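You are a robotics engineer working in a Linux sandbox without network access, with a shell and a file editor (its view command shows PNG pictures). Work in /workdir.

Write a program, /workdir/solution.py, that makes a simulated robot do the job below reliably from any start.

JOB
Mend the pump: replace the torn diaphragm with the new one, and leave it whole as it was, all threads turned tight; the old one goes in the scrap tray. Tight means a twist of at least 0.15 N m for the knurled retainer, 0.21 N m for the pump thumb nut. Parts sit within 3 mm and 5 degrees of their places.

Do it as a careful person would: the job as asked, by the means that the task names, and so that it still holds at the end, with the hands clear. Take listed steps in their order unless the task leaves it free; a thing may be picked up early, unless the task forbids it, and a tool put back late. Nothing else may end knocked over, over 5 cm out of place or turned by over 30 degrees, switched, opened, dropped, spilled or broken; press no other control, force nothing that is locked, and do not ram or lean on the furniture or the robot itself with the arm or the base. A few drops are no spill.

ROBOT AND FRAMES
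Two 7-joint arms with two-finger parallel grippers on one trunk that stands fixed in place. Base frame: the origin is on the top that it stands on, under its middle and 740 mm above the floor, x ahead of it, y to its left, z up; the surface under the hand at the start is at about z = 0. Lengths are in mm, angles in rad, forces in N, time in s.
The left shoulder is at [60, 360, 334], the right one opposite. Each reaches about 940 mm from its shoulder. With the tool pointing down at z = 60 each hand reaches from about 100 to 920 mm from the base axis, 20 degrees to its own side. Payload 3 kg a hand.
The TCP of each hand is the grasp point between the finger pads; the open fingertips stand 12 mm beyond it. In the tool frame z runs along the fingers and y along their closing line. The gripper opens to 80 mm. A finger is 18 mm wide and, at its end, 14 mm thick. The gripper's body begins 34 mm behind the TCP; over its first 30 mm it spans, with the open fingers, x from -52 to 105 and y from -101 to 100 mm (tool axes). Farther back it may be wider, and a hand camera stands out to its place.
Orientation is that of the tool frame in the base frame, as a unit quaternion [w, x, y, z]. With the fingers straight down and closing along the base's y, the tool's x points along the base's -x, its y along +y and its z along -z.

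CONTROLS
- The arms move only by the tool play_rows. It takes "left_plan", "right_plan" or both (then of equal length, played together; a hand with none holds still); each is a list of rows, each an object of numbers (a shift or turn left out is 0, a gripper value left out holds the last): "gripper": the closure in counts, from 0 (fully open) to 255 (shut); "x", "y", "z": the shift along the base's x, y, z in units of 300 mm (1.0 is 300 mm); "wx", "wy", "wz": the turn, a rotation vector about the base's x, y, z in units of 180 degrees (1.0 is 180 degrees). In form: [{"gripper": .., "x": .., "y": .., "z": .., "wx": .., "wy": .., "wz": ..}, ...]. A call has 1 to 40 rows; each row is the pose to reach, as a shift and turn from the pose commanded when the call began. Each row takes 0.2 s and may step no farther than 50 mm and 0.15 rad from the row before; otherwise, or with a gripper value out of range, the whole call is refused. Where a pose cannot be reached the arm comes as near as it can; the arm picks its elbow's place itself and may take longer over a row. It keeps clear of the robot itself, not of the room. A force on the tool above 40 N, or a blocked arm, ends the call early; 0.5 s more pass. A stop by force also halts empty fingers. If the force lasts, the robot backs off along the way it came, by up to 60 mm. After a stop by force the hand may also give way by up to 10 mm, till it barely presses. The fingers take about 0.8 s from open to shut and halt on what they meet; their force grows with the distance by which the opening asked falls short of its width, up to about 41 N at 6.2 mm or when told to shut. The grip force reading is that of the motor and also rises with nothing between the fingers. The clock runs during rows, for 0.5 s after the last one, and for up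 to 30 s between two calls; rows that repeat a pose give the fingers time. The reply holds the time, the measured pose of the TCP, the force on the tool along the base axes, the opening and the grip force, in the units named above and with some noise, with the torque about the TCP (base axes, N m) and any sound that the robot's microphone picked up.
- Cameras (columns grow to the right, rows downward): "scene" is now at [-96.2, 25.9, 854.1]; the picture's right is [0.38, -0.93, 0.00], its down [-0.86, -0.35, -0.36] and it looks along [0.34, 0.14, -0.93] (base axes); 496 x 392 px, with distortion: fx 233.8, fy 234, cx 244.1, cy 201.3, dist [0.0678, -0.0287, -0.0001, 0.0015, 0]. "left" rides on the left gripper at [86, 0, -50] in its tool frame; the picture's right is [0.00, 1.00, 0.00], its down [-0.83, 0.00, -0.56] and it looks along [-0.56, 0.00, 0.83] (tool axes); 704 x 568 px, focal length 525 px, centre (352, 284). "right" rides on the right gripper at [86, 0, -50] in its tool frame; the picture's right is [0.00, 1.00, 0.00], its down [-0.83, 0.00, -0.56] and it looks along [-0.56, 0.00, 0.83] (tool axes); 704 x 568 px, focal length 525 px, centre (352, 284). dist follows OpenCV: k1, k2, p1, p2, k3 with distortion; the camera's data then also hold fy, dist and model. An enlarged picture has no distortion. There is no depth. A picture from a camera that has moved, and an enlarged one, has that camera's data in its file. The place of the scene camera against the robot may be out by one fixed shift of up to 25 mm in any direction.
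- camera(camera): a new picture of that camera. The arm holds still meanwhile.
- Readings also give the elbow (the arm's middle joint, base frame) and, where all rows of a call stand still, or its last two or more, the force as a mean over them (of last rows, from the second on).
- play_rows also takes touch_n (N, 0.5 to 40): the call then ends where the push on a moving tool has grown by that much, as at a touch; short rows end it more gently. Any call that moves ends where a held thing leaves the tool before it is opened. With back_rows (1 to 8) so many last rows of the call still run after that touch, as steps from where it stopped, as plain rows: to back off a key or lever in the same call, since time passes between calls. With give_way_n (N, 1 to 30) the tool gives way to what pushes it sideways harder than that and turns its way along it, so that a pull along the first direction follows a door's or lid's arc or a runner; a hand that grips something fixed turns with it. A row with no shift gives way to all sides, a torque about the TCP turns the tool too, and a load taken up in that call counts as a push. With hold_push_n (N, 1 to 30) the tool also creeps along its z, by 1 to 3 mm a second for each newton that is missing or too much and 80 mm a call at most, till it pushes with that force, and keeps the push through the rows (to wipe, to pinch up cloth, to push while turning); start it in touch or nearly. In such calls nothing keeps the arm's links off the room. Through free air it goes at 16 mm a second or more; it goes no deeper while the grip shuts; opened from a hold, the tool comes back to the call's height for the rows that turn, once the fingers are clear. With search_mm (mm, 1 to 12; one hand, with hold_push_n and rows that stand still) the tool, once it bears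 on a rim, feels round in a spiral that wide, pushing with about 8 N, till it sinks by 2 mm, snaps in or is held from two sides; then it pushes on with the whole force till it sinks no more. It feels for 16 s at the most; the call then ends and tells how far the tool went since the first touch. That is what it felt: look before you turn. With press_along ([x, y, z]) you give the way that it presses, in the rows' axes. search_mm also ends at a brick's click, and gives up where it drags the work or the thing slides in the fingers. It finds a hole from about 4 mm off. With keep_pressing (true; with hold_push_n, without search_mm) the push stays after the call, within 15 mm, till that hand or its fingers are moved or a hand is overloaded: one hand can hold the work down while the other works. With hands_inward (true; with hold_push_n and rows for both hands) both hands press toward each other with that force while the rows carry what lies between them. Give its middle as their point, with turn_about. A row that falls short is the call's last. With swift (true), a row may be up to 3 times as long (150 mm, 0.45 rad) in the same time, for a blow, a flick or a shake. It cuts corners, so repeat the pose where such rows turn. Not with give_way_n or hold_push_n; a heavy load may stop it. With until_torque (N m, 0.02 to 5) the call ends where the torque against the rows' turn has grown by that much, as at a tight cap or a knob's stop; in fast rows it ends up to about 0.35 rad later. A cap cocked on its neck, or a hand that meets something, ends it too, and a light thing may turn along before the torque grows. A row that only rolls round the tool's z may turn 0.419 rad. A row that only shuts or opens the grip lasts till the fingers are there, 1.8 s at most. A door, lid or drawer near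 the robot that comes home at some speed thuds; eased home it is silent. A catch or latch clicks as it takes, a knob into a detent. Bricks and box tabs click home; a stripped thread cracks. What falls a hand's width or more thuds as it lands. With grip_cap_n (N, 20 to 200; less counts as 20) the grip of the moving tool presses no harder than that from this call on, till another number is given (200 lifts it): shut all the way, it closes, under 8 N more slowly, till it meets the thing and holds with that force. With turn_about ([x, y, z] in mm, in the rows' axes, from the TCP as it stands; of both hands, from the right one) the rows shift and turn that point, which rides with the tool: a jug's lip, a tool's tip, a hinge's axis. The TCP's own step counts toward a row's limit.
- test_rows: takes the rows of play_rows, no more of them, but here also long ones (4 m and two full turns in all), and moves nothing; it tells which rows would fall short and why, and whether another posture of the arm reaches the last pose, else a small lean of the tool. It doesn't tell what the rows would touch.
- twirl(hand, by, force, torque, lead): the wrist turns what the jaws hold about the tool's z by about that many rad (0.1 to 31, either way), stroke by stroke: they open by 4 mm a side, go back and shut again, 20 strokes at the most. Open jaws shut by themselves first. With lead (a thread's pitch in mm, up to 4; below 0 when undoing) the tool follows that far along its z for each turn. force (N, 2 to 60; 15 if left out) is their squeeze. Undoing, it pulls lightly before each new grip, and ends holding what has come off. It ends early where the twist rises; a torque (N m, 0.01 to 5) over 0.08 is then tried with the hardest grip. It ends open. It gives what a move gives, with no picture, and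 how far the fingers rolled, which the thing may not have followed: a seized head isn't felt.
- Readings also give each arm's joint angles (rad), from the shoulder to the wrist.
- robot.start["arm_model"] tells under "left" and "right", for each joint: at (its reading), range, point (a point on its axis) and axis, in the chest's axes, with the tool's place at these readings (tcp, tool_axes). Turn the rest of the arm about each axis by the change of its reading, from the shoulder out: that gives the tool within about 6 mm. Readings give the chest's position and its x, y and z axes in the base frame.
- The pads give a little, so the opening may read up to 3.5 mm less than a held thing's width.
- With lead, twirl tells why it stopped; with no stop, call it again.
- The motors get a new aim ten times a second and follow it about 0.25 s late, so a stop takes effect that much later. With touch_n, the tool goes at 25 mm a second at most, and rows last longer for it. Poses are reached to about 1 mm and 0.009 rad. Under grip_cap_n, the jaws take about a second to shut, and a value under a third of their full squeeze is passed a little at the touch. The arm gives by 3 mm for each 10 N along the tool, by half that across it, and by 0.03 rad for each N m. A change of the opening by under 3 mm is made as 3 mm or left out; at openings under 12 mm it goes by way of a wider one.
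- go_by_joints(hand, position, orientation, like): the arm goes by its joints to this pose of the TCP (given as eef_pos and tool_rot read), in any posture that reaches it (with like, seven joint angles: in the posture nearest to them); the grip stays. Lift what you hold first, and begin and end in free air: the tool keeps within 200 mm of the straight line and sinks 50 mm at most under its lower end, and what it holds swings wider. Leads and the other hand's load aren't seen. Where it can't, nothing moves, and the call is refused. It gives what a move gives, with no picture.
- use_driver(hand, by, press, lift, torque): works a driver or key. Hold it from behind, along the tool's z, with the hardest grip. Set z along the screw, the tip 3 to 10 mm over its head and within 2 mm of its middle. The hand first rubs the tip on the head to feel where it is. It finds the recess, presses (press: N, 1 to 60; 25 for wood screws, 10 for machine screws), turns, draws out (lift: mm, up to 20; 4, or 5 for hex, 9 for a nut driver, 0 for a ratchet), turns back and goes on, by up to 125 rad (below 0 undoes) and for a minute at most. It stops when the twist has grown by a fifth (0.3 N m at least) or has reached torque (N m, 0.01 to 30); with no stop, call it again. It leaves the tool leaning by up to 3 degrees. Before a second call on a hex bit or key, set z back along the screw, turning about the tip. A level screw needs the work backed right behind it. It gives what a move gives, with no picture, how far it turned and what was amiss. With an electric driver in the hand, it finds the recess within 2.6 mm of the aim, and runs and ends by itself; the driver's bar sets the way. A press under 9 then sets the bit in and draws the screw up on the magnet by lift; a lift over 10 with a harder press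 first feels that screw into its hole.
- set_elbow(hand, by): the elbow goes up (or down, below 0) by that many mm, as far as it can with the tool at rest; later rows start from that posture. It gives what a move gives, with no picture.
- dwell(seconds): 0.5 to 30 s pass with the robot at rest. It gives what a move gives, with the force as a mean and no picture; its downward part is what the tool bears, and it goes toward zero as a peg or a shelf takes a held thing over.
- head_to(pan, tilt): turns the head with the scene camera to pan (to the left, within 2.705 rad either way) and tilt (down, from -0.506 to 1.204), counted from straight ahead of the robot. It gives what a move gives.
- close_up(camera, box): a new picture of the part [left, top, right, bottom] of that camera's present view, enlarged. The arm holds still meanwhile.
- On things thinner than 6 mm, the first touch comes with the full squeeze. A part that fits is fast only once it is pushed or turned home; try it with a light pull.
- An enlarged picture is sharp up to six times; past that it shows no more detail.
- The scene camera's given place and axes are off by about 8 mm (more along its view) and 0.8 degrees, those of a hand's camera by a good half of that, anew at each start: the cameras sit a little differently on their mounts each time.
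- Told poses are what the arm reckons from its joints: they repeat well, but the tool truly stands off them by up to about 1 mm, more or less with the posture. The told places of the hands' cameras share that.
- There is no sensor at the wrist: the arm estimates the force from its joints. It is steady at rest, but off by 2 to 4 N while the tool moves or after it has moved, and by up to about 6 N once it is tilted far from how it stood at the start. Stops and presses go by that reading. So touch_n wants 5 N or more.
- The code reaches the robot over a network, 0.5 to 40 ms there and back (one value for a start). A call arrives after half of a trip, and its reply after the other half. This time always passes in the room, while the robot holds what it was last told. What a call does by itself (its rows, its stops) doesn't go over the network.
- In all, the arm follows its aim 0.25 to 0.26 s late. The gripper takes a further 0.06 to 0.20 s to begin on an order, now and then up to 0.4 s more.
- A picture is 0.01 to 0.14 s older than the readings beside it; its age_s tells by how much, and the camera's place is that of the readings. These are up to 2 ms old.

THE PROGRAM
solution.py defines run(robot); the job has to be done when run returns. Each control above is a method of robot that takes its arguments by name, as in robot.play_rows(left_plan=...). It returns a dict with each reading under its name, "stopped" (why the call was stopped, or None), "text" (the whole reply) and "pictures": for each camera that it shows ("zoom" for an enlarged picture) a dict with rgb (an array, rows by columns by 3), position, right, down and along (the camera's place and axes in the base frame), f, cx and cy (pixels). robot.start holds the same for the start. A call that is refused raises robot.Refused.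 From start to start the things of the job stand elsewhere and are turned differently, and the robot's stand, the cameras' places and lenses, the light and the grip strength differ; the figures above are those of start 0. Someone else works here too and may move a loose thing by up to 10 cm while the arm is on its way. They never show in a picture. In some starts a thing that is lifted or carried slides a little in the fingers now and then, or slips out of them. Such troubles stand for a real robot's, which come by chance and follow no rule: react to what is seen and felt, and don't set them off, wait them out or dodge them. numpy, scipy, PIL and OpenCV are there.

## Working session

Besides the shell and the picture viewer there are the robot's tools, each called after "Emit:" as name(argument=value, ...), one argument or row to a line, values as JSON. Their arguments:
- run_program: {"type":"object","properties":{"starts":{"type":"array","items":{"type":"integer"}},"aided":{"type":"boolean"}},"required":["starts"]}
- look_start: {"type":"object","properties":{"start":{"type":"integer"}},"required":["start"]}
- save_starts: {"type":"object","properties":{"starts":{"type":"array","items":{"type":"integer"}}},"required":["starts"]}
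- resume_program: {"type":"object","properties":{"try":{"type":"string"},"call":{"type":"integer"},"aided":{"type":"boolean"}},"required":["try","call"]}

Start 0 reads:
t: 0.0
left_eef_pos: [379.4, 574.4, 433.8]
left_tool_rot: [0.0, 0.0, 1.0, 0.0]
left_ft_force: [0.0, 0.0, 0.0]
left_torque: [0.0, 0.0, 0.0]
left_opening: 80.1
left_gripper_force: 0.1
left_joint angles: [-0.581, -0.553, -0.009, 2.349, -0.003, 1.346, -0.588]
left_elbow: [-19.9, 308.0, 646.1]
right_eef_pos: [552.0, 28.6, 425.8]
right_tool_rot: [0.0, 0.0, 1.0, 0.0]
right_ft_force: [0.0, 0.0, 0.0]
right_torque: [0.0, 0.0, 0.0]
right_opening: 80.1
right_gripper_force: 0.0
right_joint angles: [0.59, 0.209, 0.089, 1.557, -0.019, 1.377, 0.681]
right_elbow: [177.1, -273.0, 625.8]
chest position: [-0.0, 0.0, 334.0]
chest axes: [[1.0, 0.0, 0.0], [0.0, 1.0, 0.0], [0.0, 0.0, 1.0]]
head pan, tilt: [0.386, 1.199]
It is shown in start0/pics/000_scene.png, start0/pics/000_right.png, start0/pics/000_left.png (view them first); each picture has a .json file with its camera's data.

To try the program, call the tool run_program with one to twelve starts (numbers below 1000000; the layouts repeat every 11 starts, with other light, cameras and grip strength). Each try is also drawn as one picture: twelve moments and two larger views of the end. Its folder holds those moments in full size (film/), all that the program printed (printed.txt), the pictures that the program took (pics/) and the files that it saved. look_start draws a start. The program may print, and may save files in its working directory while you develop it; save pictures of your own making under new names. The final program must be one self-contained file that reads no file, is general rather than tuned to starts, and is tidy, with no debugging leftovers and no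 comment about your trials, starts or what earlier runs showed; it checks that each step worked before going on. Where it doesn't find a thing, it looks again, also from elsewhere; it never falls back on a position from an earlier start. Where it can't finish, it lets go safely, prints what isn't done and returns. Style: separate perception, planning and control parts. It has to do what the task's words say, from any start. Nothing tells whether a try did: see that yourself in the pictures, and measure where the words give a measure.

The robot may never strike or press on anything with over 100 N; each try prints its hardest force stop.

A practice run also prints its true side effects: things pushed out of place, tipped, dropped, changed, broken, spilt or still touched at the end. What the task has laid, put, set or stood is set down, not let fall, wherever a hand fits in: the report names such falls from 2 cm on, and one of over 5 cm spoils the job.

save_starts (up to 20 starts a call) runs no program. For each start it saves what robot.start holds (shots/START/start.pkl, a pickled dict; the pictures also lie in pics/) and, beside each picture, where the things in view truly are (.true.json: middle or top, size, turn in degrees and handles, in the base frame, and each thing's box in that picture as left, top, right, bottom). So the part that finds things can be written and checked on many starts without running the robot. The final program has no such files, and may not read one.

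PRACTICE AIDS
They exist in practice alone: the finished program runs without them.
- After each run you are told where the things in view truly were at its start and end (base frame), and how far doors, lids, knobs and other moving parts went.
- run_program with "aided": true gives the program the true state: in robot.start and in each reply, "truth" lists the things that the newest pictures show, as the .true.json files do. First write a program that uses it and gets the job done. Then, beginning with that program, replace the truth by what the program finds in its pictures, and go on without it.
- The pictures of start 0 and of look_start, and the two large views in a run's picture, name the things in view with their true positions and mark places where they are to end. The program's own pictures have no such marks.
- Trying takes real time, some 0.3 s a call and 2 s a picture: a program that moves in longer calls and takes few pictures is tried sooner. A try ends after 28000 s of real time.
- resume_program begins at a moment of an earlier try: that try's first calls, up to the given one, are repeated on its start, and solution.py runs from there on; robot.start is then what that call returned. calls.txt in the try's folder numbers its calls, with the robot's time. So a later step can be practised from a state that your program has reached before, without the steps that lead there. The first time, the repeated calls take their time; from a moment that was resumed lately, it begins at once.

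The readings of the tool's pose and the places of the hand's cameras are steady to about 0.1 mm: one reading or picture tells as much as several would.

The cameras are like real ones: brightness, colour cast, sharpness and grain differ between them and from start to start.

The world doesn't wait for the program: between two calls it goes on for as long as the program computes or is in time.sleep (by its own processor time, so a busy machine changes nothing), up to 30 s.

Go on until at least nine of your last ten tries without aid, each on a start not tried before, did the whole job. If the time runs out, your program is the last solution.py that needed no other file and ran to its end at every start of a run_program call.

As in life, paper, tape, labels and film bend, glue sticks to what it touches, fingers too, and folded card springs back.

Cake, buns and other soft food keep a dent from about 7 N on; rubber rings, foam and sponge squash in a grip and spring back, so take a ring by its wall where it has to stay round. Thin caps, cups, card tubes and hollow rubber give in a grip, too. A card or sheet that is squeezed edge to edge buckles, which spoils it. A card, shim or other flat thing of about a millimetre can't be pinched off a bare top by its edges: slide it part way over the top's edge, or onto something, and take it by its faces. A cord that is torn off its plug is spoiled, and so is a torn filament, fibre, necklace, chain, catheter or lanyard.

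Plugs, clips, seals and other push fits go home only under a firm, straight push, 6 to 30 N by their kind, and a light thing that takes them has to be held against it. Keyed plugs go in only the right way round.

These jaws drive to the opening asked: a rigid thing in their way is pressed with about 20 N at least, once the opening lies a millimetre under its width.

```bash
cd /workdir; ls -laR . | head -50; cat start0/pics/*.json; nproc; python3 -c "import cv2, numpy, scipy; print(cv2.__version__, numpy.__version__, scipy.__version__)"
```

```text
.:
total 16
drwxr-xr-x  4 agent agent 4096 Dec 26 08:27 .
drwxr-xr-x 22 root  root  4096 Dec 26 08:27 ..
drwxr-xr-x  2 agent agent 4096 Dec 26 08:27 pics
drwxr-xr-x  3 agent agent 4096 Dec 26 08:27 start0

./pics:
total 8
drwxr-xr-x 2 agent agent 4096 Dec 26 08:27 .
drwxr-xr-x 4 agent agent 4096 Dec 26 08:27 ..

./start0:
total 12
drwxr-xr-x 3 agent agent 4096 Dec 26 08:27 .
drwxr-xr-x 4 agent agent 4096 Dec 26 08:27 ..
drwxr-xr-x 2 agent agent 4096 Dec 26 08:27 pics

./start0/pics:
total 1192
drwxr-xr-x 2 agent agent   4096 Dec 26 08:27 .
drwxr-xr-x 3 agent agent   4096 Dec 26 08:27 ..
-rw-r--r-- 1 agent agent    194 Jan  1  1970 000_left.json
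-rw-r--r-- 1 agent agent 397613 Jan  1  1970 000_left.png
-rw-r--r-- 1 agent agent    190 Jan  1  1970 000_right.json
-rw-r--r-- 1 agent agent 552263 Jan  1  1970 000_right.png
-rw-r--r-- 1 agent agent    271 Jan  1  1970 000_scene.json
-rw-r--r-- 1 agent agent 242535 Jan  1  1970 000_scene.png
{"position": [292.6, 574.2, 483.8], "right": [0.0019, 1.0, -0.0001], "down": [0.8277, -0.0015, 0.5612], "along": [0.5612, -0.0013, -0.8277], "f": 525.3, "cx": 352.0, "cy": 284.0, "age_s": 0.042}{"position": [465.5, 27.3, 476.5], "right": [0.0008, 1.0, -0.0], "down": [0.8277, -0.0006, 0.5611], "along": [0.5611, -0.0005, -0.8277], "f": 525.3, "cx": 352.0, "cy": 284.0, "age_s": 0.039}{"position": [-96.2, 25.9, 854.1], "right": [0.3767, -0.9263, 0.0], "down": [-0.8631, -0.351, -0.3632], "along": [0.3364, 0.1368, -0.9317], "f": 233.8, "cx": 244.1, "cy": 201.3, "fy": 234.0, "dist": [0.0678, -0.0287, -0.0001, 0.0015, 0], "model": "radial", "age_s": 0.02}2
4.12.0 2.3.5 1.16.1
```

View /workdir/start0/pics/000_scene.png

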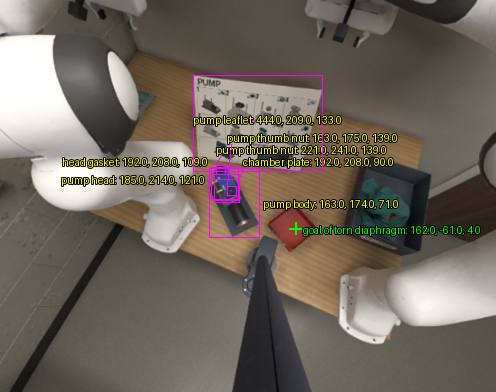

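View /workdir/start0/pics/000_right.png

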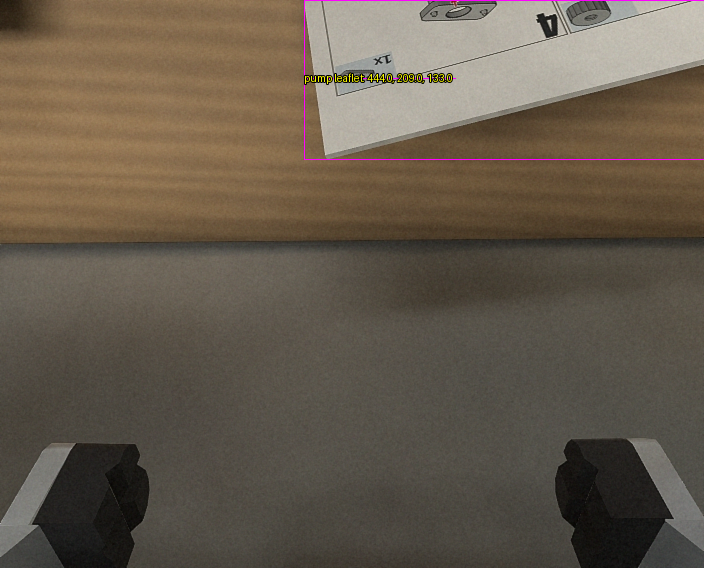

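View /workdir/start0/pics/000_left.png

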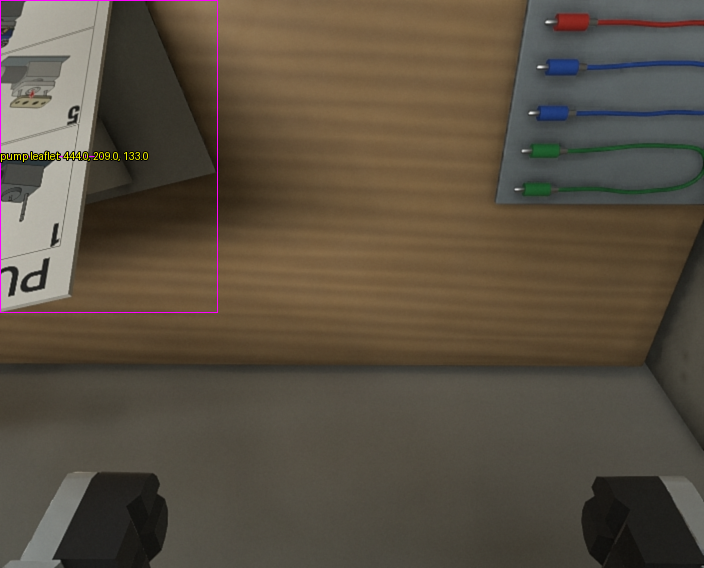

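Emit:
save_starts(
  starts=[0,1,2,3,4,5,6,7,8,9,10],
)

```text
shots/0: start.pkl, pics/000_scene.true.json, pics/000_right.true.json, pics/000_left.true.json
shots/1: start.pkl, pics/000_scene.true.json, pics/000_right.true.json, pics/000_left.true.json
shots/2: start.pkl, pics/000_scene.true.json, pics/000_right.true.json, pics/000_left.true.json
shots/3: start.pkl, pics/000_scene.true.json, pics/000_right.true.json, pics/000_left.true.json
shots/4: start.pkl, pics/000_scene.true.json, pics/000_right.true.json, pics/000_left.true.json
shots/5: start.pkl, pics/000_scene.true.json, pics/000_right.true.json, pics/000_left.true.json
shots/6: start.pkl, pics/000_scene.true.json, pics/000_right.true.json, pics/000_left.true.json
shots/7: start.pkl, pics/000_scene.true.json, pics/000_right.true.json, pics/000_left.true.json
shots/8: start.pkl, pics/000_scene.true.json, pics/000_right.true.json, pics/000_left.true.json
shots/9: start.pkl, pics/000_scene.true.json, pics/000_right.true.json, pics/000_left.true.json
shots/10: start.pkl, pics/000_scene.true.json, pics/000_right.true.json, pics/000_left.true.json
```

```bash
cd /workdir; ls -R shots/0; cat shots/0/pics/000_scene.true.json; echo; python3 -c "
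import pickle
d=pickle.load(open('shots/0/start.pkl','rb'))
for k,v in d.items():
    if k=='pictures':
        for c,p in v.items(): print(c,{a:(b if a!='rgb' else b.shape) for a,b in p.items()})
    else: print(k,':',v)
"
```

```text
shots/0:
pics
start.pkl

shots/0/pics:
000_left.json
000_left.png
000_left.true.json
000_right.json
000_right.png
000_right.true.json
000_scene.json
000_scene.png
000_scene.true.json
{"time_s": 0.0, "things": [{"name": "pump body", "centre": [163.0, 174.0, 71.0], "size": [220.0, 110.0, 142.0], "yaw": -131.0, "tilt": 0, "foot_top_z": [0.0, 142.0], "box": [209, 168, 259, 237]}, {"name": "chamber plate", "centre": [192.0, 208.0, 90.0], "size": [112.0, 56.0, 16.0], "yaw": -131.0, "tilt": 0, "foot_top_z": [82.0, 98.0], "box": [214, 179, 239, 202]}, {"name": "head gasket", "centre": [192.0, 208.0, 109.0], "size": [112.0, 56.0, 4.0], "yaw": -131.0, "tilt": 0, "foot_top_z": [107.0, 111.0], "box": [214, 174, 239, 200]}, {"name": "pump head", "centre": [185.0, 214.0, 121.0], "size": [112.0, 70.0, 20.0], "yaw": -131.0, "tilt": 0, "foot_top_z": [111.0, 131.0], "box": [211, 167, 238, 199]}, {"name": "pump thumb nut", "centre": [221.0, 241.0, 139.0], "size": [29.0, 29.0, 17.0], "yaw": -131.0, "tilt": 0, "foot_top_z": [131.0, 148.0], "box": [216, 165, 225, 174]}, {"name": "pump thumb nut", "centre": [163.0, 175.0, 139.0], "size": [29.0, 29.0, 17.0], "yaw": -131.0, "tilt": 0, "foot_top_z": [131.0, 148.0], "box": [227, 186, 236, 195]}, {"name": "pump scrap", "top": [162.0, -61.0, 4.0], "size": [124.0, 124.0], "yaw": -120.0}, {"name": "pump leaflet", "centre": [444.0, 209.0, 133.0], "size": [420.0, 193.0, 265.0], "yaw": -76.0, "tilt": 0, "foot_top_z": [0.0, 265.0], "box": [193, 75, 322, 171]}]}
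stopped : None
text : t: 0.0
left_eef_pos: [379.4, 574.4, 433.8]
left_tool_rot: [0.0, 0.0, 1.0, 0.0]
left_ft_force: [0.0, 0.0, 0.0]
left_torque: [0.0, 0.0, 0.0]
left_opening: 80.1
left_gripper_force: 0.1
left_joint angles: [-0.581, -0.553, -0.009, 2.349, -0.003, 1.346, -0.588]
left_elbow: [-19.9, 308.0, 646.1]
right_eef_pos: [552.0, 28.6, 425.8]
right_tool_rot: [0.0, 0.0, 1.0, 0.0]
right_ft_force: [0.0, 0.0, 0.0]
right_torque: [0.0, 0.0, 0.0]
right_opening: 80.1
right_gripper_force: 0.0
right_joint angles: [0.59, 0.209, 0.089, 1.557, -0.019, 1.377, 0.681]
right_elbow: [177.1, -273.0, 625.8]
chest position: [-0.0, 0.0, 334.0]
chest axes: [[1.0, 0.0, 0.0], [0.0, 1.0, 0.0], [0.0, 0.0, 1.0]]
head pan, tilt: [0.386, 1.199]
t : 0.0
left_eef_pos : [379.4, 574.4, 433.8]
left_tool_rot : [0.0, 0.0, 1.0, 0.0]
left_ft_force : [0.0, 0.0, 0.0]
left_torque : [0.0, 0.0, 0.0]
left_opening : 80.1
left_gripper_force : 0.1
left_joint angles : [-0.581, -0.553, -0.009, 2.349, -0.003, 1.346, -0.588]
left_elbow : [-19.9, 308.0, 646.1]
right_eef_pos : [552.0, 28.6, 425.8]
right_tool_rot : [0.0, 0.0, 1.0, 0.0]
right_ft_force : [0.0, 0.0, 0.0]
right_torque : [0.0, 0.0, 0.0]
right_opening : 80.1
right_gripper_force : 0.0
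right_joint angles : [0.59, 0.209, 0.089, 1.557, -0.019, 1.377, 0.681]
right_elbow : [177.1, -273.0, 625.8]
chest position : [-0.0, 0.0, 334.0]
chest axes : [[1.0, 0.0, 0.0], [0.0, 1.0, 0.0], [0.0, 0.0, 1.0]]
head pan, tilt : [0.386, 1.199]
scene {'position': array([-96.2,  25.9, 854.1]), 'right': array([ 0.3767, -0.9263,  0.    ]), 'down': array([-0.8631, -0.351 , -0.3632]), 'along': array([ 0.3364,  0.1368, -0.9317]), 'f': 233.8, 'cx': 244.1, 'cy': 201.3, 'fy': 234.0, 'dist': array([ 0.0678, -0.0287, -0.0001,  0.0015,  0.    ]), 'model': 'radial', 'age_s': 0.02, 'rgb': (392, 496, 3)}
right {'position': array([465.5,  27.3, 476.5]), 'right': array([ 8.e-04,  1.e+00, -0.e+00]), 'down': array([ 8.277e-01, -6.000e-04,  5.611e-01]), 'along': array([ 5.611e-01, -5.000e-04, -8.277e-01]), 'f': 525.3, 'cx': 352.0, 'cy': 284.0, 'age_s': 0.039, 'rgb': (568, 704, 3)}
left {'position': array([292.6, 574.2, 483.8]), 'right': array([ 1.9e-03,  1.0e+00, -1.0e-04]), 'down': array([ 0.8277, -0.0015,  0.5612]), 'along': array([ 0.5612, -0.0013, -0.8277]), 'f': 525.3, 'cx': 352.0, 'cy': 284.0, 'age_s': 0.042, 'rgb': (568, 704, 3)}
arm_model : {'left': {'at': [-0.58154, -0.55309, -0.00803, 2.34939, -0.00436, 1.34513, -0.58783], 'range': [[-2.86234, 2.86234], [-1.72788, 1.72788], [-2.86234, 2.86234], [0.10472, 3.03687], [-2.86234, 2.86234], [-0.57596, 3.12414], [-3.64774, 2.07694]], 'point': [[60.0, 360.0, 0.0], [60.0, 360.0, 0.0], [-78.7, 268.8, 268.9], [-20.4, 307.9, 312.3], [306.3, 525.9, 306.8], [306.3, 525.9, 306.8], [379.5, 574.6, 199.8]], 'axis': [[0.0, 0.0, -1.0], [-0.5492, 0.8357, 0.0], [0.4391, 0.2886, -0.8509], [-0.555, 0.8319, -0.0042], [-0.8113, -0.5401, 0.2236], [-0.5542, 0.8324, 0.0], [-0.0001, -0.0001, 1.0]], 'slides': [False, False, False, False, False, False, False], 'tcp':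 [379.5, 574.6, 99.8], 'tool_axes': [[-1.0, 0.0004, -0.0001], [0.0004, 1.0, 0.0001], [0.0001, 0.0001, -1.0]]}, 'right': {'at': [0.5901, 0.20909, 0.08866, 1.55648, -0.0185, 1.37672, 0.67998], 'range': [[-2.86234, 2.86234], [-1.72788, 1.72788], [-2.86234, 2.86234], [0.10472, 3.03687], [-2.86234, 2.86234], [-0.57596, 3.12414], [-3.64774, 2.07694]], 'point': [[60.0, -360.0, 0.0], [60.0, -360.0, 0.0], [114.5, -323.5, 309.2], [177.2, -272.7, 292.1], [483.4, -26.8, 299.0], [483.4, -26.8, 299.0], [551.8, 28.5, 192.0]], 'axis': [[0.0, 0.0, 1.0], [-0.5564, 0.8309, 0.0], [0.1725, 0.1155, 0.9782], [-0.6262, 0.7794, 0.0184], [0.7627, 0.6173, -0.1928], [-0.6291, 0.7773, 0.0002], [0.0, 0.0003, -1.0]], 'slides': [False, False, False, False, False, False, False], 'tcp': [551.9, 28.6, 92.0], 'tool_axes': [[-1.0, -0.0004, 0.0], [-0.0004, 1.0, 0.0003], [0.0, 0.0003, -1.0]]}}
```

```bash
cd /workdir; python3 -c "
import json,pickle
for s in range(11):
    print('---',s)
    d=pickle.load(open(f'shots/{s}/start.pkl','rb'))
    print(d['left_eef_pos'],d['right_eef_pos'],d['pictures']['scene']['position'], d.get('head pan, tilt'))
    seen=set()
    for c in ['scene','left','right']:
        t=json.load(open(f'shots/{s}/pics/000_{c}.true.json'))
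        for o in (t if isinstance(t,list) else t.get('things',t)):
            k=json.dumps({a:b for a,b in o.items() if a!='box'})
            if k not in seen: seen.add(k); print(c,k)
"
```

```text
--- 0
[379.4, 574.4, 433.8] [552.0, 28.6, 425.8] [-96.2  25.9 854.1] [0.386, 1.199]
scene {"name": "pump body", "centre": [163.0, 174.0, 71.0], "size": [220.0, 110.0, 142.0], "yaw": -131.0, "tilt": 0, "foot_top_z": [0.0, 142.0]}
scene {"name": "chamber plate", "centre": [192.0, 208.0, 90.0], "size": [112.0, 56.0, 16.0], "yaw": -131.0, "tilt": 0, "foot_top_z": [82.0, 98.0]}
scene {"name": "head gasket", "centre": [192.0, 208.0, 109.0], "size": [112.0, 56.0, 4.0], "yaw": -131.0, "tilt": 0, "foot_top_z": [107.0, 111.0]}
scene {"name": "pump head", "centre": [185.0, 214.0, 121.0], "size": [112.0, 70.0, 20.0], "yaw": -131.0, "tilt": 0, "foot_top_z": [111.0, 131.0]}
scene {"name": "pump thumb nut", "centre": [221.0, 241.0, 139.0], "size": [29.0, 29.0, 17.0], "yaw": -131.0, "tilt": 0, "foot_top_z": [131.0, 148.0]}
scene {"name": "pump thumb nut", "centre": [163.0, 175.0, 139.0], "size": [29.0, 29.0, 17.0], "yaw": -131.0, "tilt": 0, "foot_top_z": [131.0, 148.0]}
scene {"name": "pump scrap", "top": [162.0, -61.0, 4.0], "size": [124.0, 124.0], "yaw": -120.0}
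scene {"name": "pump leaflet", "centre": [444.0, 209.0, 133.0], "size": [420.0, 193.0, 265.0], "yaw": -76.0, "tilt": 0, "foot_top_z": [0.0, 265.0]}
--- 1
[400.8, 447.3, 398.8] [481.6, 56.4, 396.4] [  -5.5   21.5 1027.4] None
scene {"name": "pump body", "centre": [144.0, 142.0, 71.0], "size": [220.0, 110.0, 142.0], "yaw": -76.0, "tilt": 0, "foot_top_z": [0.0, 142.0]}
scene {"name": "new diaphragm", "centre": [160.0, 484.0, 22.0], "size": [52.0, 52.0, 4.0], "yaw": -108.0, "tilt": 0, "foot_top_z": [20.0, 24.0]}
scene {"name": "chamber plate", "centre": [133.0, 185.0, 90.0], "size": [112.0, 56.0, 16.0], "yaw": -76.0, "tilt": 0, "foot_top_z": [82.0, 98.0]}
scene {"name": "head gasket", "centre": [133.0, 185.0, 109.0], "size": [112.0, 56.0, 4.0], "yaw": -76.0, "tilt": 0, "foot_top_z": [107.0, 111.0]}
scene {"name": "pump head", "centre": [123.0, 183.0, 121.0], "size": [112.0, 70.0, 20.0], "yaw": -76.0, "tilt": 0, "foot_top_z": [111.0, 131.0]}
scene {"name": "pump thumb nut", "centre": [123.0, 228.0, 139.0], "size": [29.0, 29.0, 17.0], "yaw": -76.0, "tilt": 0, "foot_top_z": [131.0, 148.0]}
scene {"name": "pump thumb nut", "centre": [144.0, 143.0, 139.0], "size": [29.0, 29.0, 17.0], "yaw": -76.0, "tilt": 0, "foot_top_z": [131.0, 148.0]}
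scene {"name": "pump scrap", "top": [182.0, -117.0, 4.0], "size": [124.0, 124.0], "yaw": -102.0}
scene {"name": "pump leaflet", "centre": [478.0, 218.0, 133.0], "size": [420.0, 193.0, 265.0], "yaw": -80.0, "tilt": 0, "foot_top_z": [0.0, 265.0]}
--- 2
[393.7, 544.1, 385.3] [485.0, 12.9, 420.3] [ 117.8 -583.1  671.5] None
scene {"name": "pump body", "centre": [176.0, 100.0, 71.0], "size": [220.0, 110.0, 142.0], "yaw": -60.0, "tilt": 0, "foot_top_z": [0.0, 142.0]}
scene {"name": "new diaphragm", "centre": [217.0, 489.0, 22.0], "size": [52.0, 52.0, 4.0], "yaw": -105.0, "tilt": 0, "foot_top_z": [20.0, 24.0]}
scene {"name": "chamber plate", "centre": [154.0, 139.0, 90.0], "size": [112.0, 56.0, 16.0], "yaw": -60.0, "tilt": 0, "foot_top_z": [82.0, 98.0]}
scene {"name": "valve plate", "centre": [154.0, 139.0, 102.0], "size": [112.0, 48.0, 9.0], "yaw": -60.0, "tilt": 0, "foot_top_z": [98.0, 107.0]}
scene {"name": "head gasket", "centre": [154.0, 139.0, 109.0], "size": [112.0, 56.0, 4.0], "yaw": -60.0, "tilt": 0, "foot_top_z": [107.0, 111.0]}
scene {"name": "pump head", "centre": [145.0, 134.0, 121.0], "size": [112.0, 70.0, 20.0], "yaw": -60.0, "tilt": 0, "foot_top_z": [111.0, 131.0]}
scene {"name": "pump thumb nut", "centre": [132.0, 177.0, 139.0], "size": [29.0, 29.0, 17.0], "yaw": -60.0, "tilt": 0, "foot_top_z": [131.0, 148.0]}
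scene {"name": "pump thumb nut", "centre": [175.0, 101.0, 139.0], "size": [29.0, 29.0, 17.0], "yaw": -60.0, "tilt": 0, "foot_top_z": [131.0, 148.0]}
scene {"name": "pump leaflet", "centre": [480.0, 223.0, 133.0], "size": [420.0, 193.0, 265.0], "yaw": -79.0, "tilt": 0, "foot_top_z": [0.0, 265.0]}
scene {"name": "blue hose plug", "centre": [388.0, 692.0, 15.0], "size": [13.0, 13.0, 42.0], "yaw": -177.0, "tilt": 90, "foot_top_z": [8.0, 21.0]}
scene {"name": "blue hose plug", "centre": [426.0, 692.0, 15.0], "size": [13.0, 13.0, 42.0], "yaw": -179.0, "tilt": 90, "foot_top_z": [8.0, 21.0]}
scene {"name": "red hose plug", "centre": [354.0, 692.0, 15.0], "size": [13.0, 13.0, 42.0], "yaw": -180.0, "tilt": 90, "foot_top_z": [8.0, 21.0]}
scene {"name": "green hose plug", "centre": [460.0, 692.0, 15.0], "size": [13.0, 13.0, 42.0], "yaw": -179.0, "tilt": 90, "foot_top_z": [8.0, 21.0]}
scene {"name": "red hose plug", "centre": [316.0, 692.0, 15.0], "size": [13.0, 13.0, 42.0], "yaw": 0.0, "tilt": 90, "foot_top_z": [8.0, 21.0]}
scene {"name": "green hose plug", "centre": [498.0, 692.0, 15.0], "size": [13.0, 13.0, 42.0], "yaw": 0.0, "tilt": 90, "foot_top_z": [8.0, 21.0]}
scene {"name": "yellow hose plug", "centre": [282.0, 692.0, 15.0], "size": [13.0, 13.0, 42.0], "yaw": -178.0, "tilt": 90, "foot_top_z": [8.0, 21.0]}
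--- 3
[398.9, 540.5, 399.4] [485.0, 6.9, 400.2] [-286.3 -251.8  836.2] None
scene {"name": "pump body", "centre": [226.0, 144.0, 71.0], "size": [220.0, 110.0, 142.0], "yaw": -47.0, "tilt": 0, "foot_top_z": [0.0, 142.0]}
scene {"name": "new diaphragm", "centre": [234.0, 503.0, 22.0], "size": [52.0, 52.0, 4.0], "yaw": -76.0, "tilt": 0, "foot_top_z": [20.0, 24.0]}
scene {"name": "chamber plate", "centre": [195.0, 177.0, 90.0], "size": [112.0, 56.0, 16.0], "yaw": -47.0, "tilt": 0, "foot_top_z": [82.0, 98.0]}
scene {"name": "valve plate", "centre": [195.0, 177.0, 102.0], "size": [112.0, 48.0, 9.0], "yaw": -47.0, "tilt": 0, "foot_top_z": [98.0, 107.0]}
scene {"name": "head gasket", "centre": [195.0, 177.0, 109.0], "size": [112.0, 56.0, 4.0], "yaw": -47.0, "tilt": 0, "foot_top_z": [107.0, 111.0]}
scene {"name": "pump head", "centre": [188.0, 170.0, 121.0], "size": [112.0, 70.0, 20.0], "yaw": -47.0, "tilt": 0, "foot_top_z": [111.0, 131.0]}
scene {"name": "pump thumb nut", "centre": [165.0, 209.0, 139.0], "size": [29.0, 29.0, 17.0], "yaw": -47.0, "tilt": 0, "foot_top_z": [131.0, 148.0]}
scene {"name": "pump thumb nut", "centre": [225.0, 145.0, 139.0], "size": [29.0, 29.0, 17.0], "yaw": -47.0, "tilt": 0, "foot_top_z": [131.0, 148.0]}
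scene {"name": "pump scrap", "top": [129.0, -132.0, 4.0], "size": [124.0, 124.0], "yaw": -97.0}
scene {"name": "pump leaflet", "centre": [505.0, 194.0, 133.0], "size": [420.0, 193.0, 265.0], "yaw": -94.0, "tilt": 0, "foot_top_z": [0.0, 265.0]}
scene {"name": "blue hose plug", "centre": [388.0, 692.0, 15.0], "size": [13.0, 13.0, 42.0], "yaw": -177.0, "tilt": 90, "foot_top_z": [8.0, 21.0]}
scene {"name": "blue hose plug", "centre": [426.0, 692.0, 15.0], "size": [13.0, 13.0, 42.0], "yaw": -179.0, "tilt": 90, "foot_top_z": [8.0, 21.0]}
scene {"name": "green hose plug", "centre": [460.0, 692.0, 15.0], "size": [13.0, 13.0, 42.0], "yaw": -179.0, "tilt": 90, "foot_top_z": [8.0, 21.0]}
scene {"name": "green hose plug", "centre": [498.0, 692.0, 15.0], "size": [13.0, 13.0, 42.0], "yaw": 0.0, "tilt": 90, "foot_top_z": [8.0, 21.0]}
scene {"name": "spares board", "centre": [190.0, 534.0, 14.0], "size": [160.0, 150.0, 27.0], "yaw": -76.0, "tilt": 0, "foot_top_z": [0.0, 27.0]}
--- 4
[405.7, 535.3, 382.5] [483.7, 37.9, 429.1] [-199.7 -334.9  829.2] None
scene {"name": "pump body", "centre": [112.0, 191.0, 71.0], "size": [220.0, 110.0, 142.0], "yaw": -150.0, "tilt": 0, "foot_top_z": [0.0, 142.0]}
scene {"name": "new diaphragm", "centre": [182.0, 499.0, 22.0], "size": [52.0, 52.0, 4.0], "yaw": -94.0, "tilt": 0, "foot_top_z": [20.0, 24.0]}
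scene {"name": "chamber plate", "centre": [151.0, 214.0, 90.0], "size": [112.0, 56.0, 16.0], "yaw": -150.0, "tilt": 0, "foot_top_z": [82.0, 98.0]}
scene {"name": "valve plate", "centre": [151.0, 214.0, 102.0], "size": [112.0, 48.0, 9.0], "yaw": -150.0, "tilt": 0, "foot_top_z": [98.0, 107.0]}
scene {"name": "head gasket", "centre": [151.0, 214.0, 109.0], "size": [112.0, 56.0, 4.0], "yaw": -150.0, "tilt": 0, "foot_top_z": [107.0, 111.0]}
scene {"name": "pump head", "centre": [146.0, 223.0, 121.0], "size": [112.0, 70.0, 20.0], "yaw": -150.0, "tilt": 0, "foot_top_z": [111.0, 131.0]}
scene {"name": "pump thumb nut", "centre": [189.0, 236.0, 139.0], "size": [29.0, 29.0, 17.0], "yaw": -150.0, "tilt": 0, "foot_top_z": [131.0, 148.0]}
scene {"name": "pump thumb nut", "centre": [113.0, 192.0, 139.0], "size": [29.0, 29.0, 17.0], "yaw": -150.0, "tilt": 0, "foot_top_z": [131.0, 148.0]}
scene {"name": "pump scrap", "top": [184.0, -112.0, 4.0], "size": [124.0, 124.0], "yaw": -73.0}
scene {"name": "pump leaflet", "centre": [488.0, 170.0, 133.0], "size": [420.0, 193.0, 265.0], "yaw": -90.0, "tilt": 0, "foot_top_z": [0.0, 265.0]}
scene {"name": "blue hose plug", "centre": [388.0, 692.0, 15.0], "size": [13.0, 13.0, 42.0], "yaw": -177.0, "tilt": 90, "foot_top_z": [8.0, 21.0]}
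scene {"name": "blue hose plug", "centre": [426.0, 692.0, 15.0], "size": [13.0, 13.0, 42.0], "yaw": -179.0, "tilt": 90, "foot_top_z": [8.0, 21.0]}
scene {"name": "green hose plug", "centre": [460.0, 692.0, 15.0], "size": [13.0, 13.0, 42.0], "yaw": -179.0, "tilt": 90, "foot_top_z": [8.0, 21.0]}
scene {"name": "green hose plug", "centre": [498.0, 692.0, 15.0], "size": [13.0, 13.0, 42.0], "yaw": 0.0, "tilt": 90, "foot_top_z": [8.0, 21.0]}
scene {"name": "sensor hose board", "centre": [362.0, 766.0, 4.0], "size": [215.0, 310.0, 8.0], "yaw": -90.0, "tilt": 0, "foot_top_z": [0.0, 8.0]}
scene {"name": "blue hose", "centre": [407.0, 784.0, 11.0], "corners": [[394.0, 848.0, 10.0], [388.0, 711.0, 15.0], [426.0, 711.0, 15.0], [419.0, 847.0, 10.0]], "top_z": 15.0}
--- 5
[389.7, 401.9, 388.2] [483.8, 33.8, 406.4] [-292.9 -590.7 1507.8] None
scene {"name": "pump body", "centre": [161.0, 175.0, 71.0], "size": [220.0, 110.0, 142.0], "yaw": -106.0, "tilt": 0, "foot_top_z": [0.0, 142.0]}
scene {"name": "new diaphragm", "centre": [232.0, 508.0, 22.0], "size": [52.0, 52.0, 4.0], "yaw": -86.0, "tilt": 0, "foot_top_z": [20.0, 24.0]}
scene {"name": "chamber plate", "centre": [173.0, 218.0, 90.0], "size": [112.0, 56.0, 16.0], "yaw": -106.0, "tilt": 0, "foot_top_z": [82.0, 98.0]}
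scene {"name": "head gasket", "centre": [173.0, 218.0, 109.0], "size": [112.0, 56.0, 4.0], "yaw": -106.0, "tilt": 0, "foot_top_z": [107.0, 111.0]}
scene {"name": "pump head", "centre": [164.0, 221.0, 121.0], "size": [112.0, 70.0, 20.0], "yaw": -106.0, "tilt": 0, "foot_top_z": [111.0, 131.0]}
scene {"name": "pump thumb nut", "centre": [186.0, 260.0, 139.0], "size": [29.0, 29.0, 17.0], "yaw": -106.0, "tilt": 0, "foot_top_z": [131.0, 148.0]}
scene {"name": "pump thumb nut", "centre": [161.0, 176.0, 139.0], "size": [29.0, 29.0, 17.0], "yaw": -106.0, "tilt": 0, "foot_top_z": [131.0, 148.0]}
scene {"name": "pump scrap", "top": [144.0, -67.0, 4.0], "size": [124.0, 124.0], "yaw": -100.0}
scene {"name": "pump leaflet", "centre": [443.0, 269.0, 133.0], "size": [420.0, 193.0, 265.0], "yaw": -84.0, "tilt": 0, "foot_top_z": [0.0, 265.0]}
--- 6
[395.7, 543.1, 398.9] [482.1, 54.0, 407.9] [ -86.2 -298.3  894.8] None
scene {"name": "pump body", "centre": [206.0, 155.0, 71.0], "size": [220.0, 110.0, 142.0], "yaw": -52.0, "tilt": 0, "foot_top_z": [0.0, 142.0]}
scene {"name": "new diaphragm", "centre": [210.0, 470.0, 22.0], "size": [52.0, 52.0, 4.0], "yaw": -110.0, "tilt": 0, "foot_top_z": [20.0, 24.0]}
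scene {"name": "chamber plate", "centre": [178.0, 190.0, 90.0], "size": [112.0, 56.0, 16.0], "yaw": -52.0, "tilt": 0, "foot_top_z": [82.0, 98.0]}
scene {"name": "valve plate", "centre": [178.0, 190.0, 102.0], "size": [112.0, 48.0, 9.0], "yaw": -52.0, "tilt": 0, "foot_top_z": [98.0, 107.0]}
scene {"name": "head gasket", "centre": [178.0, 190.0, 109.0], "size": [112.0, 56.0, 4.0], "yaw": -52.0, "tilt": 0, "foot_top_z": [107.0, 111.0]}
scene {"name": "pump head", "centre": [170.0, 184.0, 121.0], "size": [112.0, 70.0, 20.0], "yaw": -52.0, "tilt": 0, "foot_top_z": [111.0, 131.0]}
scene {"name": "pump thumb nut", "centre": [151.0, 224.0, 139.0], "size": [29.0, 29.0, 17.0], "yaw": -52.0, "tilt": 0, "foot_top_z": [131.0, 148.0]}
scene {"name": "pump thumb nut", "centre": [205.0, 155.0, 139.0], "size": [29.0, 29.0, 17.0], "yaw": -52.0, "tilt": 0, "foot_top_z": [131.0, 148.0]}
scene {"name": "pump scrap", "top": [140.0, -116.0, 4.0], "size": [124.0, 124.0], "yaw": -93.0}
scene {"name": "pump leaflet", "centre": [485.0, 188.0, 133.0], "size": [420.0, 193.0, 265.0], "yaw": -86.0, "tilt": 0, "foot_top_z": [0.0, 265.0]}
scene {"name": "blue hose plug", "centre": [388.0, 692.0, 15.0], "size": [13.0, 13.0, 42.0], "yaw": -177.0, "tilt": 90, "foot_top_z": [8.0, 21.0]}
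scene {"name": "blue hose plug", "centre": [426.0, 692.0, 15.0], "size": [13.0, 13.0, 42.0], "yaw": -179.0, "tilt": 90, "foot_top_z": [8.0, 21.0]}
scene {"name": "red hose plug", "centre": [354.0, 692.0, 15.0], "size": [13.0, 13.0, 42.0], "yaw": -180.0, "tilt": 90, "foot_top_z": [8.0, 21.0]}
scene {"name": "green hose plug", "centre": [460.0, 692.0, 15.0], "size": [13.0, 13.0, 42.0], "yaw": -179.0, "tilt": 90, "foot_top_z": [8.0, 21.0]}
scene {"name": "red hose plug", "centre": [316.0, 692.0, 15.0], "size": [13.0, 13.0, 42.0], "yaw": 0.0, "tilt": 90, "foot_top_z": [8.0, 21.0]}
scene {"name": "green hose plug", "centre": [498.0, 692.0, 15.0], "size": [13.0, 13.0, 42.0], "yaw": 0.0, "tilt": 90, "foot_top_z": [8.0, 21.0]}
--- 7
[379.3, 549.9, 434.1] [482.0, 55.4, 391.7] [-162.8  151.8 1028. ] None
scene {"name": "pump body", "centre": [147.0, 150.0, 71.0], "size": [220.0, 110.0, 142.0], "yaw": -99.0, "tilt": 0, "foot_top_z": [0.0, 142.0]}
scene {"name": "chamber plate", "centre": [154.0, 195.0, 90.0], "size": [112.0, 56.0, 16.0], "yaw": -99.0, "tilt": 0, "foot_top_z": [82.0, 98.0]}
scene {"name": "head gasket", "centre": [154.0, 195.0, 109.0], "size": [112.0, 56.0, 4.0], "yaw": -99.0, "tilt": 0, "foot_top_z": [107.0, 111.0]}
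scene {"name": "pump head", "centre": [144.0, 196.0, 121.0], "size": [112.0, 70.0, 20.0], "yaw": -99.0, "tilt": 0, "foot_top_z": [111.0, 131.0]}
scene {"name": "pump thumb nut", "centre": [160.0, 238.0, 139.0], "size": [29.0, 29.0, 17.0], "yaw": -99.0, "tilt": 0, "foot_top_z": [131.0, 148.0]}
scene {"name": "pump thumb nut", "centre": [147.0, 151.0, 139.0], "size": [29.0, 29.0, 17.0], "yaw": -99.0, "tilt": 0, "foot_top_z": [131.0, 148.0]}
scene {"name": "pump scrap", "top": [155.0, -106.0, 4.0], "size": [124.0, 124.0], "yaw": -70.0}
scene {"name": "pump leaflet", "centre": [505.0, 159.0, 133.0], "size": [420.0, 193.0, 265.0], "yaw": -84.0, "tilt": 0, "foot_top_z": [0.0, 265.0]}
scene {"name": "blue hose plug", "centre": [388.0, 692.0, 15.0], "size": [13.0, 13.0, 42.0], "yaw": -177.0, "tilt": 90, "foot_top_z": [8.0, 21.0]}
scene {"name": "red hose plug", "centre": [354.0, 692.0, 15.0], "size": [13.0, 13.0, 42.0], "yaw": -180.0, "tilt": 90, "foot_top_z": [8.0, 21.0]}
scene {"name": "blue hose plug", "centre": [426.0, 692.0, 15.0], "size": [13.0, 13.0, 42.0], "yaw": -179.0, "tilt": 90, "foot_top_z": [8.0, 21.0]}
scene {"name": "green hose plug", "centre": [460.0, 692.0, 15.0], "size": [13.0, 13.0, 42.0], "yaw": -179.0, "tilt": 90, "foot_top_z": [8.0, 21.0]}
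--- 8
[426.5, 362.6, 352.3] [484.7, -8.4, 399.7] [  -6.3 -331.   932.8] None
scene {"name": "pump body", "centre": [235.0, 79.0, 71.0], "size": [220.0, 110.0, 142.0], "yaw": -83.0, "tilt": 0, "foot_top_z": [0.0, 142.0]}
scene {"name": "new diaphragm", "centre": [208.0, 511.0, 22.0], "size": [52.0, 52.0, 4.0], "yaw": -66.0, "tilt": 0, "foot_top_z": [20.0, 24.0]}
scene {"name": "chamber plate", "centre": [229.0, 124.0, 90.0], "size": [112.0, 56.0, 16.0], "yaw": -83.0, "tilt": 0, "foot_top_z": [82.0, 98.0]}
scene {"name": "valve plate", "centre": [229.0, 124.0, 102.0], "size": [112.0, 48.0, 9.0], "yaw": -83.0, "tilt": 0, "foot_top_z": [98.0, 107.0]}
scene {"name": "head gasket", "centre": [229.0, 124.0, 109.0], "size": [112.0, 56.0, 4.0], "yaw": -83.0, "tilt": 0, "foot_top_z": [107.0, 111.0]}
scene {"name": "pump head", "centre": [219.0, 122.0, 121.0], "size": [112.0, 70.0, 20.0], "yaw": -83.0, "tilt": 0, "foot_top_z": [111.0, 131.0]}
scene {"name": "pump thumb nut", "centre": [224.0, 167.0, 139.0], "size": [29.0, 29.0, 17.0], "yaw": -83.0, "tilt": 0, "foot_top_z": [131.0, 148.0]}
scene {"name": "pump thumb nut", "centre": [235.0, 80.0, 139.0], "size": [29.0, 29.0, 17.0], "yaw": -83.0, "tilt": 0, "foot_top_z": [131.0, 148.0]}
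scene {"name": "pump leaflet", "centre": [498.0, 214.0, 133.0], "size": [420.0, 193.0, 265.0], "yaw": -78.0, "tilt": 0, "foot_top_z": [0.0, 265.0]}
--- 9
[410.5, 533.2, 401.8] [478.4, 79.1, 345.7] [-240.4 -313.3  804.7] None
scene {"name": "pump body", "centre": [187.0, 120.0, 71.0], "size": [220.0, 110.0, 142.0], "yaw": -120.0, "tilt": 0, "foot_top_z": [0.0, 142.0]}
scene {"name": "new diaphragm", "centre": [221.0, 490.0, 22.0], "size": [52.0, 52.0, 4.0], "yaw": -97.0, "tilt": 0, "foot_top_z": [20.0, 24.0]}
scene {"name": "chamber plate", "centre": [210.0, 159.0, 90.0], "size": [112.0, 56.0, 16.0], "yaw": -120.0, "tilt": 0, "foot_top_z": [82.0, 98.0]}
scene {"name": "valve plate", "centre": [210.0, 159.0, 102.0], "size": [112.0, 48.0, 9.0], "yaw": -120.0, "tilt": 0, "foot_top_z": [98.0, 107.0]}
scene {"name": "head gasket", "centre": [210.0, 159.0, 109.0], "size": [112.0, 56.0, 4.0], "yaw": -120.0, "tilt": 0, "foot_top_z": [107.0, 111.0]}
scene {"name": "pump head", "centre": [201.0, 164.0, 121.0], "size": [112.0, 70.0, 20.0], "yaw": -120.0, "tilt": 0, "foot_top_z": [111.0, 131.0]}
scene {"name": "pump thumb nut", "centre": [232.0, 197.0, 139.0], "size": [29.0, 29.0, 17.0], "yaw": -120.0, "tilt": 0, "foot_top_z": [131.0, 148.0]}
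scene {"name": "pump thumb nut", "centre": [188.0, 120.0, 139.0], "size": [29.0, 29.0, 17.0], "yaw": -120.0, "tilt": 0, "foot_top_z": [131.0, 148.0]}
scene {"name": "pump scrap", "top": [151.0, -109.0, 4.0], "size": [124.0, 124.0], "yaw": -106.0}
scene {"name": "pump leaflet", "centre": [498.0, 192.0, 133.0], "size": [420.0, 193.0, 265.0], "yaw": -87.0, "tilt": 0, "foot_top_z": [0.0, 265.0]}
scene {"name": "blue hose plug", "centre": [426.0, 692.0, 15.0], "size": [13.0, 13.0, 42.0], "yaw": -179.0, "tilt": 90, "foot_top_z": [8.0, 21.0]}
scene {"name": "blue hose plug", "centre": [388.0, 692.0, 15.0], "size": [13.0, 13.0, 42.0], "yaw": -177.0, "tilt": 90, "foot_top_z": [8.0, 21.0]}
scene {"name": "green hose plug", "centre": [460.0, 692.0, 15.0], "size": [13.0, 13.0, 42.0], "yaw": -179.0, "tilt": 90, "foot_top_z": [8.0, 21.0]}
scene {"name": "green hose plug", "centre": [498.0, 692.0, 15.0], "size": [13.0, 13.0, 42.0], "yaw": 0.0, "tilt": 90, "foot_top_z": [8.0, 21.0]}
--- 10
[192.0, 758.4, 403.0] [569.9, 90.3, 375.2] [-139.8 -143.5  980.5] None
scene {"name": "pump body", "centre": [207.0, 282.0, 71.0], "size": [220.0, 110.0, 142.0], "yaw": -95.0, "tilt": 0, "foot_top_z": [0.0, 142.0]}
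scene {"name": "new diaphragm", "centre": [159.0, 479.0, 22.0], "size": [52.0, 52.0, 4.0], "yaw": -108.0, "tilt": 0, "foot_top_z": [20.0, 24.0]}
scene {"name": "chamber plate", "centre": [211.0, 327.0, 90.0], "size": [112.0, 56.0, 16.0], "yaw": -95.0, "tilt": 0, "foot_top_z": [82.0, 98.0]}
scene {"name": "valve plate", "centre": [211.0, 327.0, 102.0], "size": [112.0, 48.0, 9.0], "yaw": -95.0, "tilt": 0, "foot_top_z": [98.0, 107.0]}
scene {"name": "head gasket", "centre": [211.0, 327.0, 109.0], "size": [112.0, 56.0, 4.0], "yaw": -95.0, "tilt": 0, "foot_top_z": [107.0, 111.0]}
scene {"name": "pump head", "centre": [201.0, 328.0, 121.0], "size": [112.0, 70.0, 20.0], "yaw": -95.0, "tilt": 0, "foot_top_z": [111.0, 131.0]}
scene {"name": "pump thumb nut", "centre": [215.0, 371.0, 139.0], "size": [29.0, 29.0, 17.0], "yaw": -95.0, "tilt": 0, "foot_top_z": [131.0, 148.0]}
scene {"name": "pump thumb nut", "centre": [207.0, 283.0, 139.0], "size": [29.0, 29.0, 17.0], "yaw": -95.0, "tilt": 0, "foot_top_z": [131.0, 148.0]}
scene {"name": "pump scrap", "top": [153.0, -134.0, 4.0], "size": [124.0, 124.0], "yaw": -98.0}
scene {"name": "pump leaflet", "centre": [457.0, 220.0, 133.0], "size": [420.0, 193.0, 265.0], "yaw": -93.0, "tilt": 0, "foot_top_z": [0.0, 265.0]}
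scene {"name": "yellow hose plug", "centre": [244.0, 692.0, 15.0], "size": [13.0, 13.0, 42.0], "yaw": -179.0, "tilt": 90, "foot_top_z": [8.0, 21.0]}
scene {"name": "yellow hose", "centre": [262.0, 783.0, 11.0], "corners": [[247.0, 843.0, 10.0], [244.0, 711.0, 15.0], [282.0, 711.0, 15.0], [276.0, 841.0, 10.0]], "top_z": 15.0}
scene {"name": "yellow hose plug", "centre": [282.0, 692.0, 15.0], "size": [13.0, 13.0, 42.0], "yaw": -178.0, "tilt": 90, "foot_top_z": [8.0, 21.0]}
scene {"name": "red hose plug", "centre": [316.0, 692.0, 15.0], "size": [13.0, 13.0, 42.0], "yaw": 0.0, "tilt": 90, "foot_top_z": [8.0, 21.0]}
scene {"name": "red hose", "centre": [335.0, 784.0, 11.0], "corners": [[318.0, 844.0, 10.0], [316.0, 711.0, 15.0], [354.0, 711.0, 15.0], [350.0, 843.0, 10.0]], "top_z": 15.0}
scene {"name": "red hose plug", "centre": [354.0, 692.0, 15.0], "size": [13.0, 13.0, 42.0], "yaw": -180.0, "tilt": 90, "foot_top_z": [8.0, 21.0]}
```

```bash
cd /workdir; python3 -c "
from PIL import Image
import pickle
W=Image.new('RGB',(496*4,392*3))
for s in range(11):
    d=pickle.load(open(f'shots/{s}/start.pkl','rb'))
    W.paste(Image.fromarray(d['pictures']['scene']['rgb']).resize((496,392)),((s%4)*496,(s//4)*392))
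    print(s,d['pictures']['scene']['rgb'].shape,d['pictures']['scene']['f'],d['pictures']['left']['rgb'].shape,d['pictures']['left']['f'], [k for k in d if 'head' in k], d['chest position'])
W.save('pics/all_scene.png')
"
```

```text
0 (392, 496, 3) 233.8 (568, 704, 3) 525.3 ['head pan, tilt'] [-0.0, 0.0, 334.0]
1 (392, 496, 3) 495.2 (568, 704, 3) 525.3 [] [-0.2, 0.0, 333.7]
2 (392, 496, 3) 427.8 (568, 704, 3) 525.3 [] [-0.0, 0.0, 334.2]
3 (392, 496, 3) 378.5 (568, 704, 3) 525.3 [] [0.1, -0.1, 334.0]
4 (392, 496, 3) 394.5 (568, 704, 3) 525.3 [] [-0.2, -0.2, 334.0]
5 (392, 496, 3) 528.7 (568, 704, 3) 525.3 [] [0.2, 0.0, 334.0]
6 (392, 496, 3) 332.3 (568, 704, 3) 525.3 [] [-0.0, -0.1, 334.0]
7 (392, 496, 3) 441.3 (568, 704, 3) 525.3 [] [0.1, 0.0, 333.9]
8 (392, 496, 3) 363.2 (568, 704, 3) 525.3 [] [0.2, 0.0, 334.1]
9 (392, 496, 3) 380.6 (568, 704, 3) 525.3 [] [0.1, 0.1, 334.1]
10 (392, 496, 3) 386.0 (568, 704, 3) 525.3 [] [0.0, 0.1, 333.9]
```

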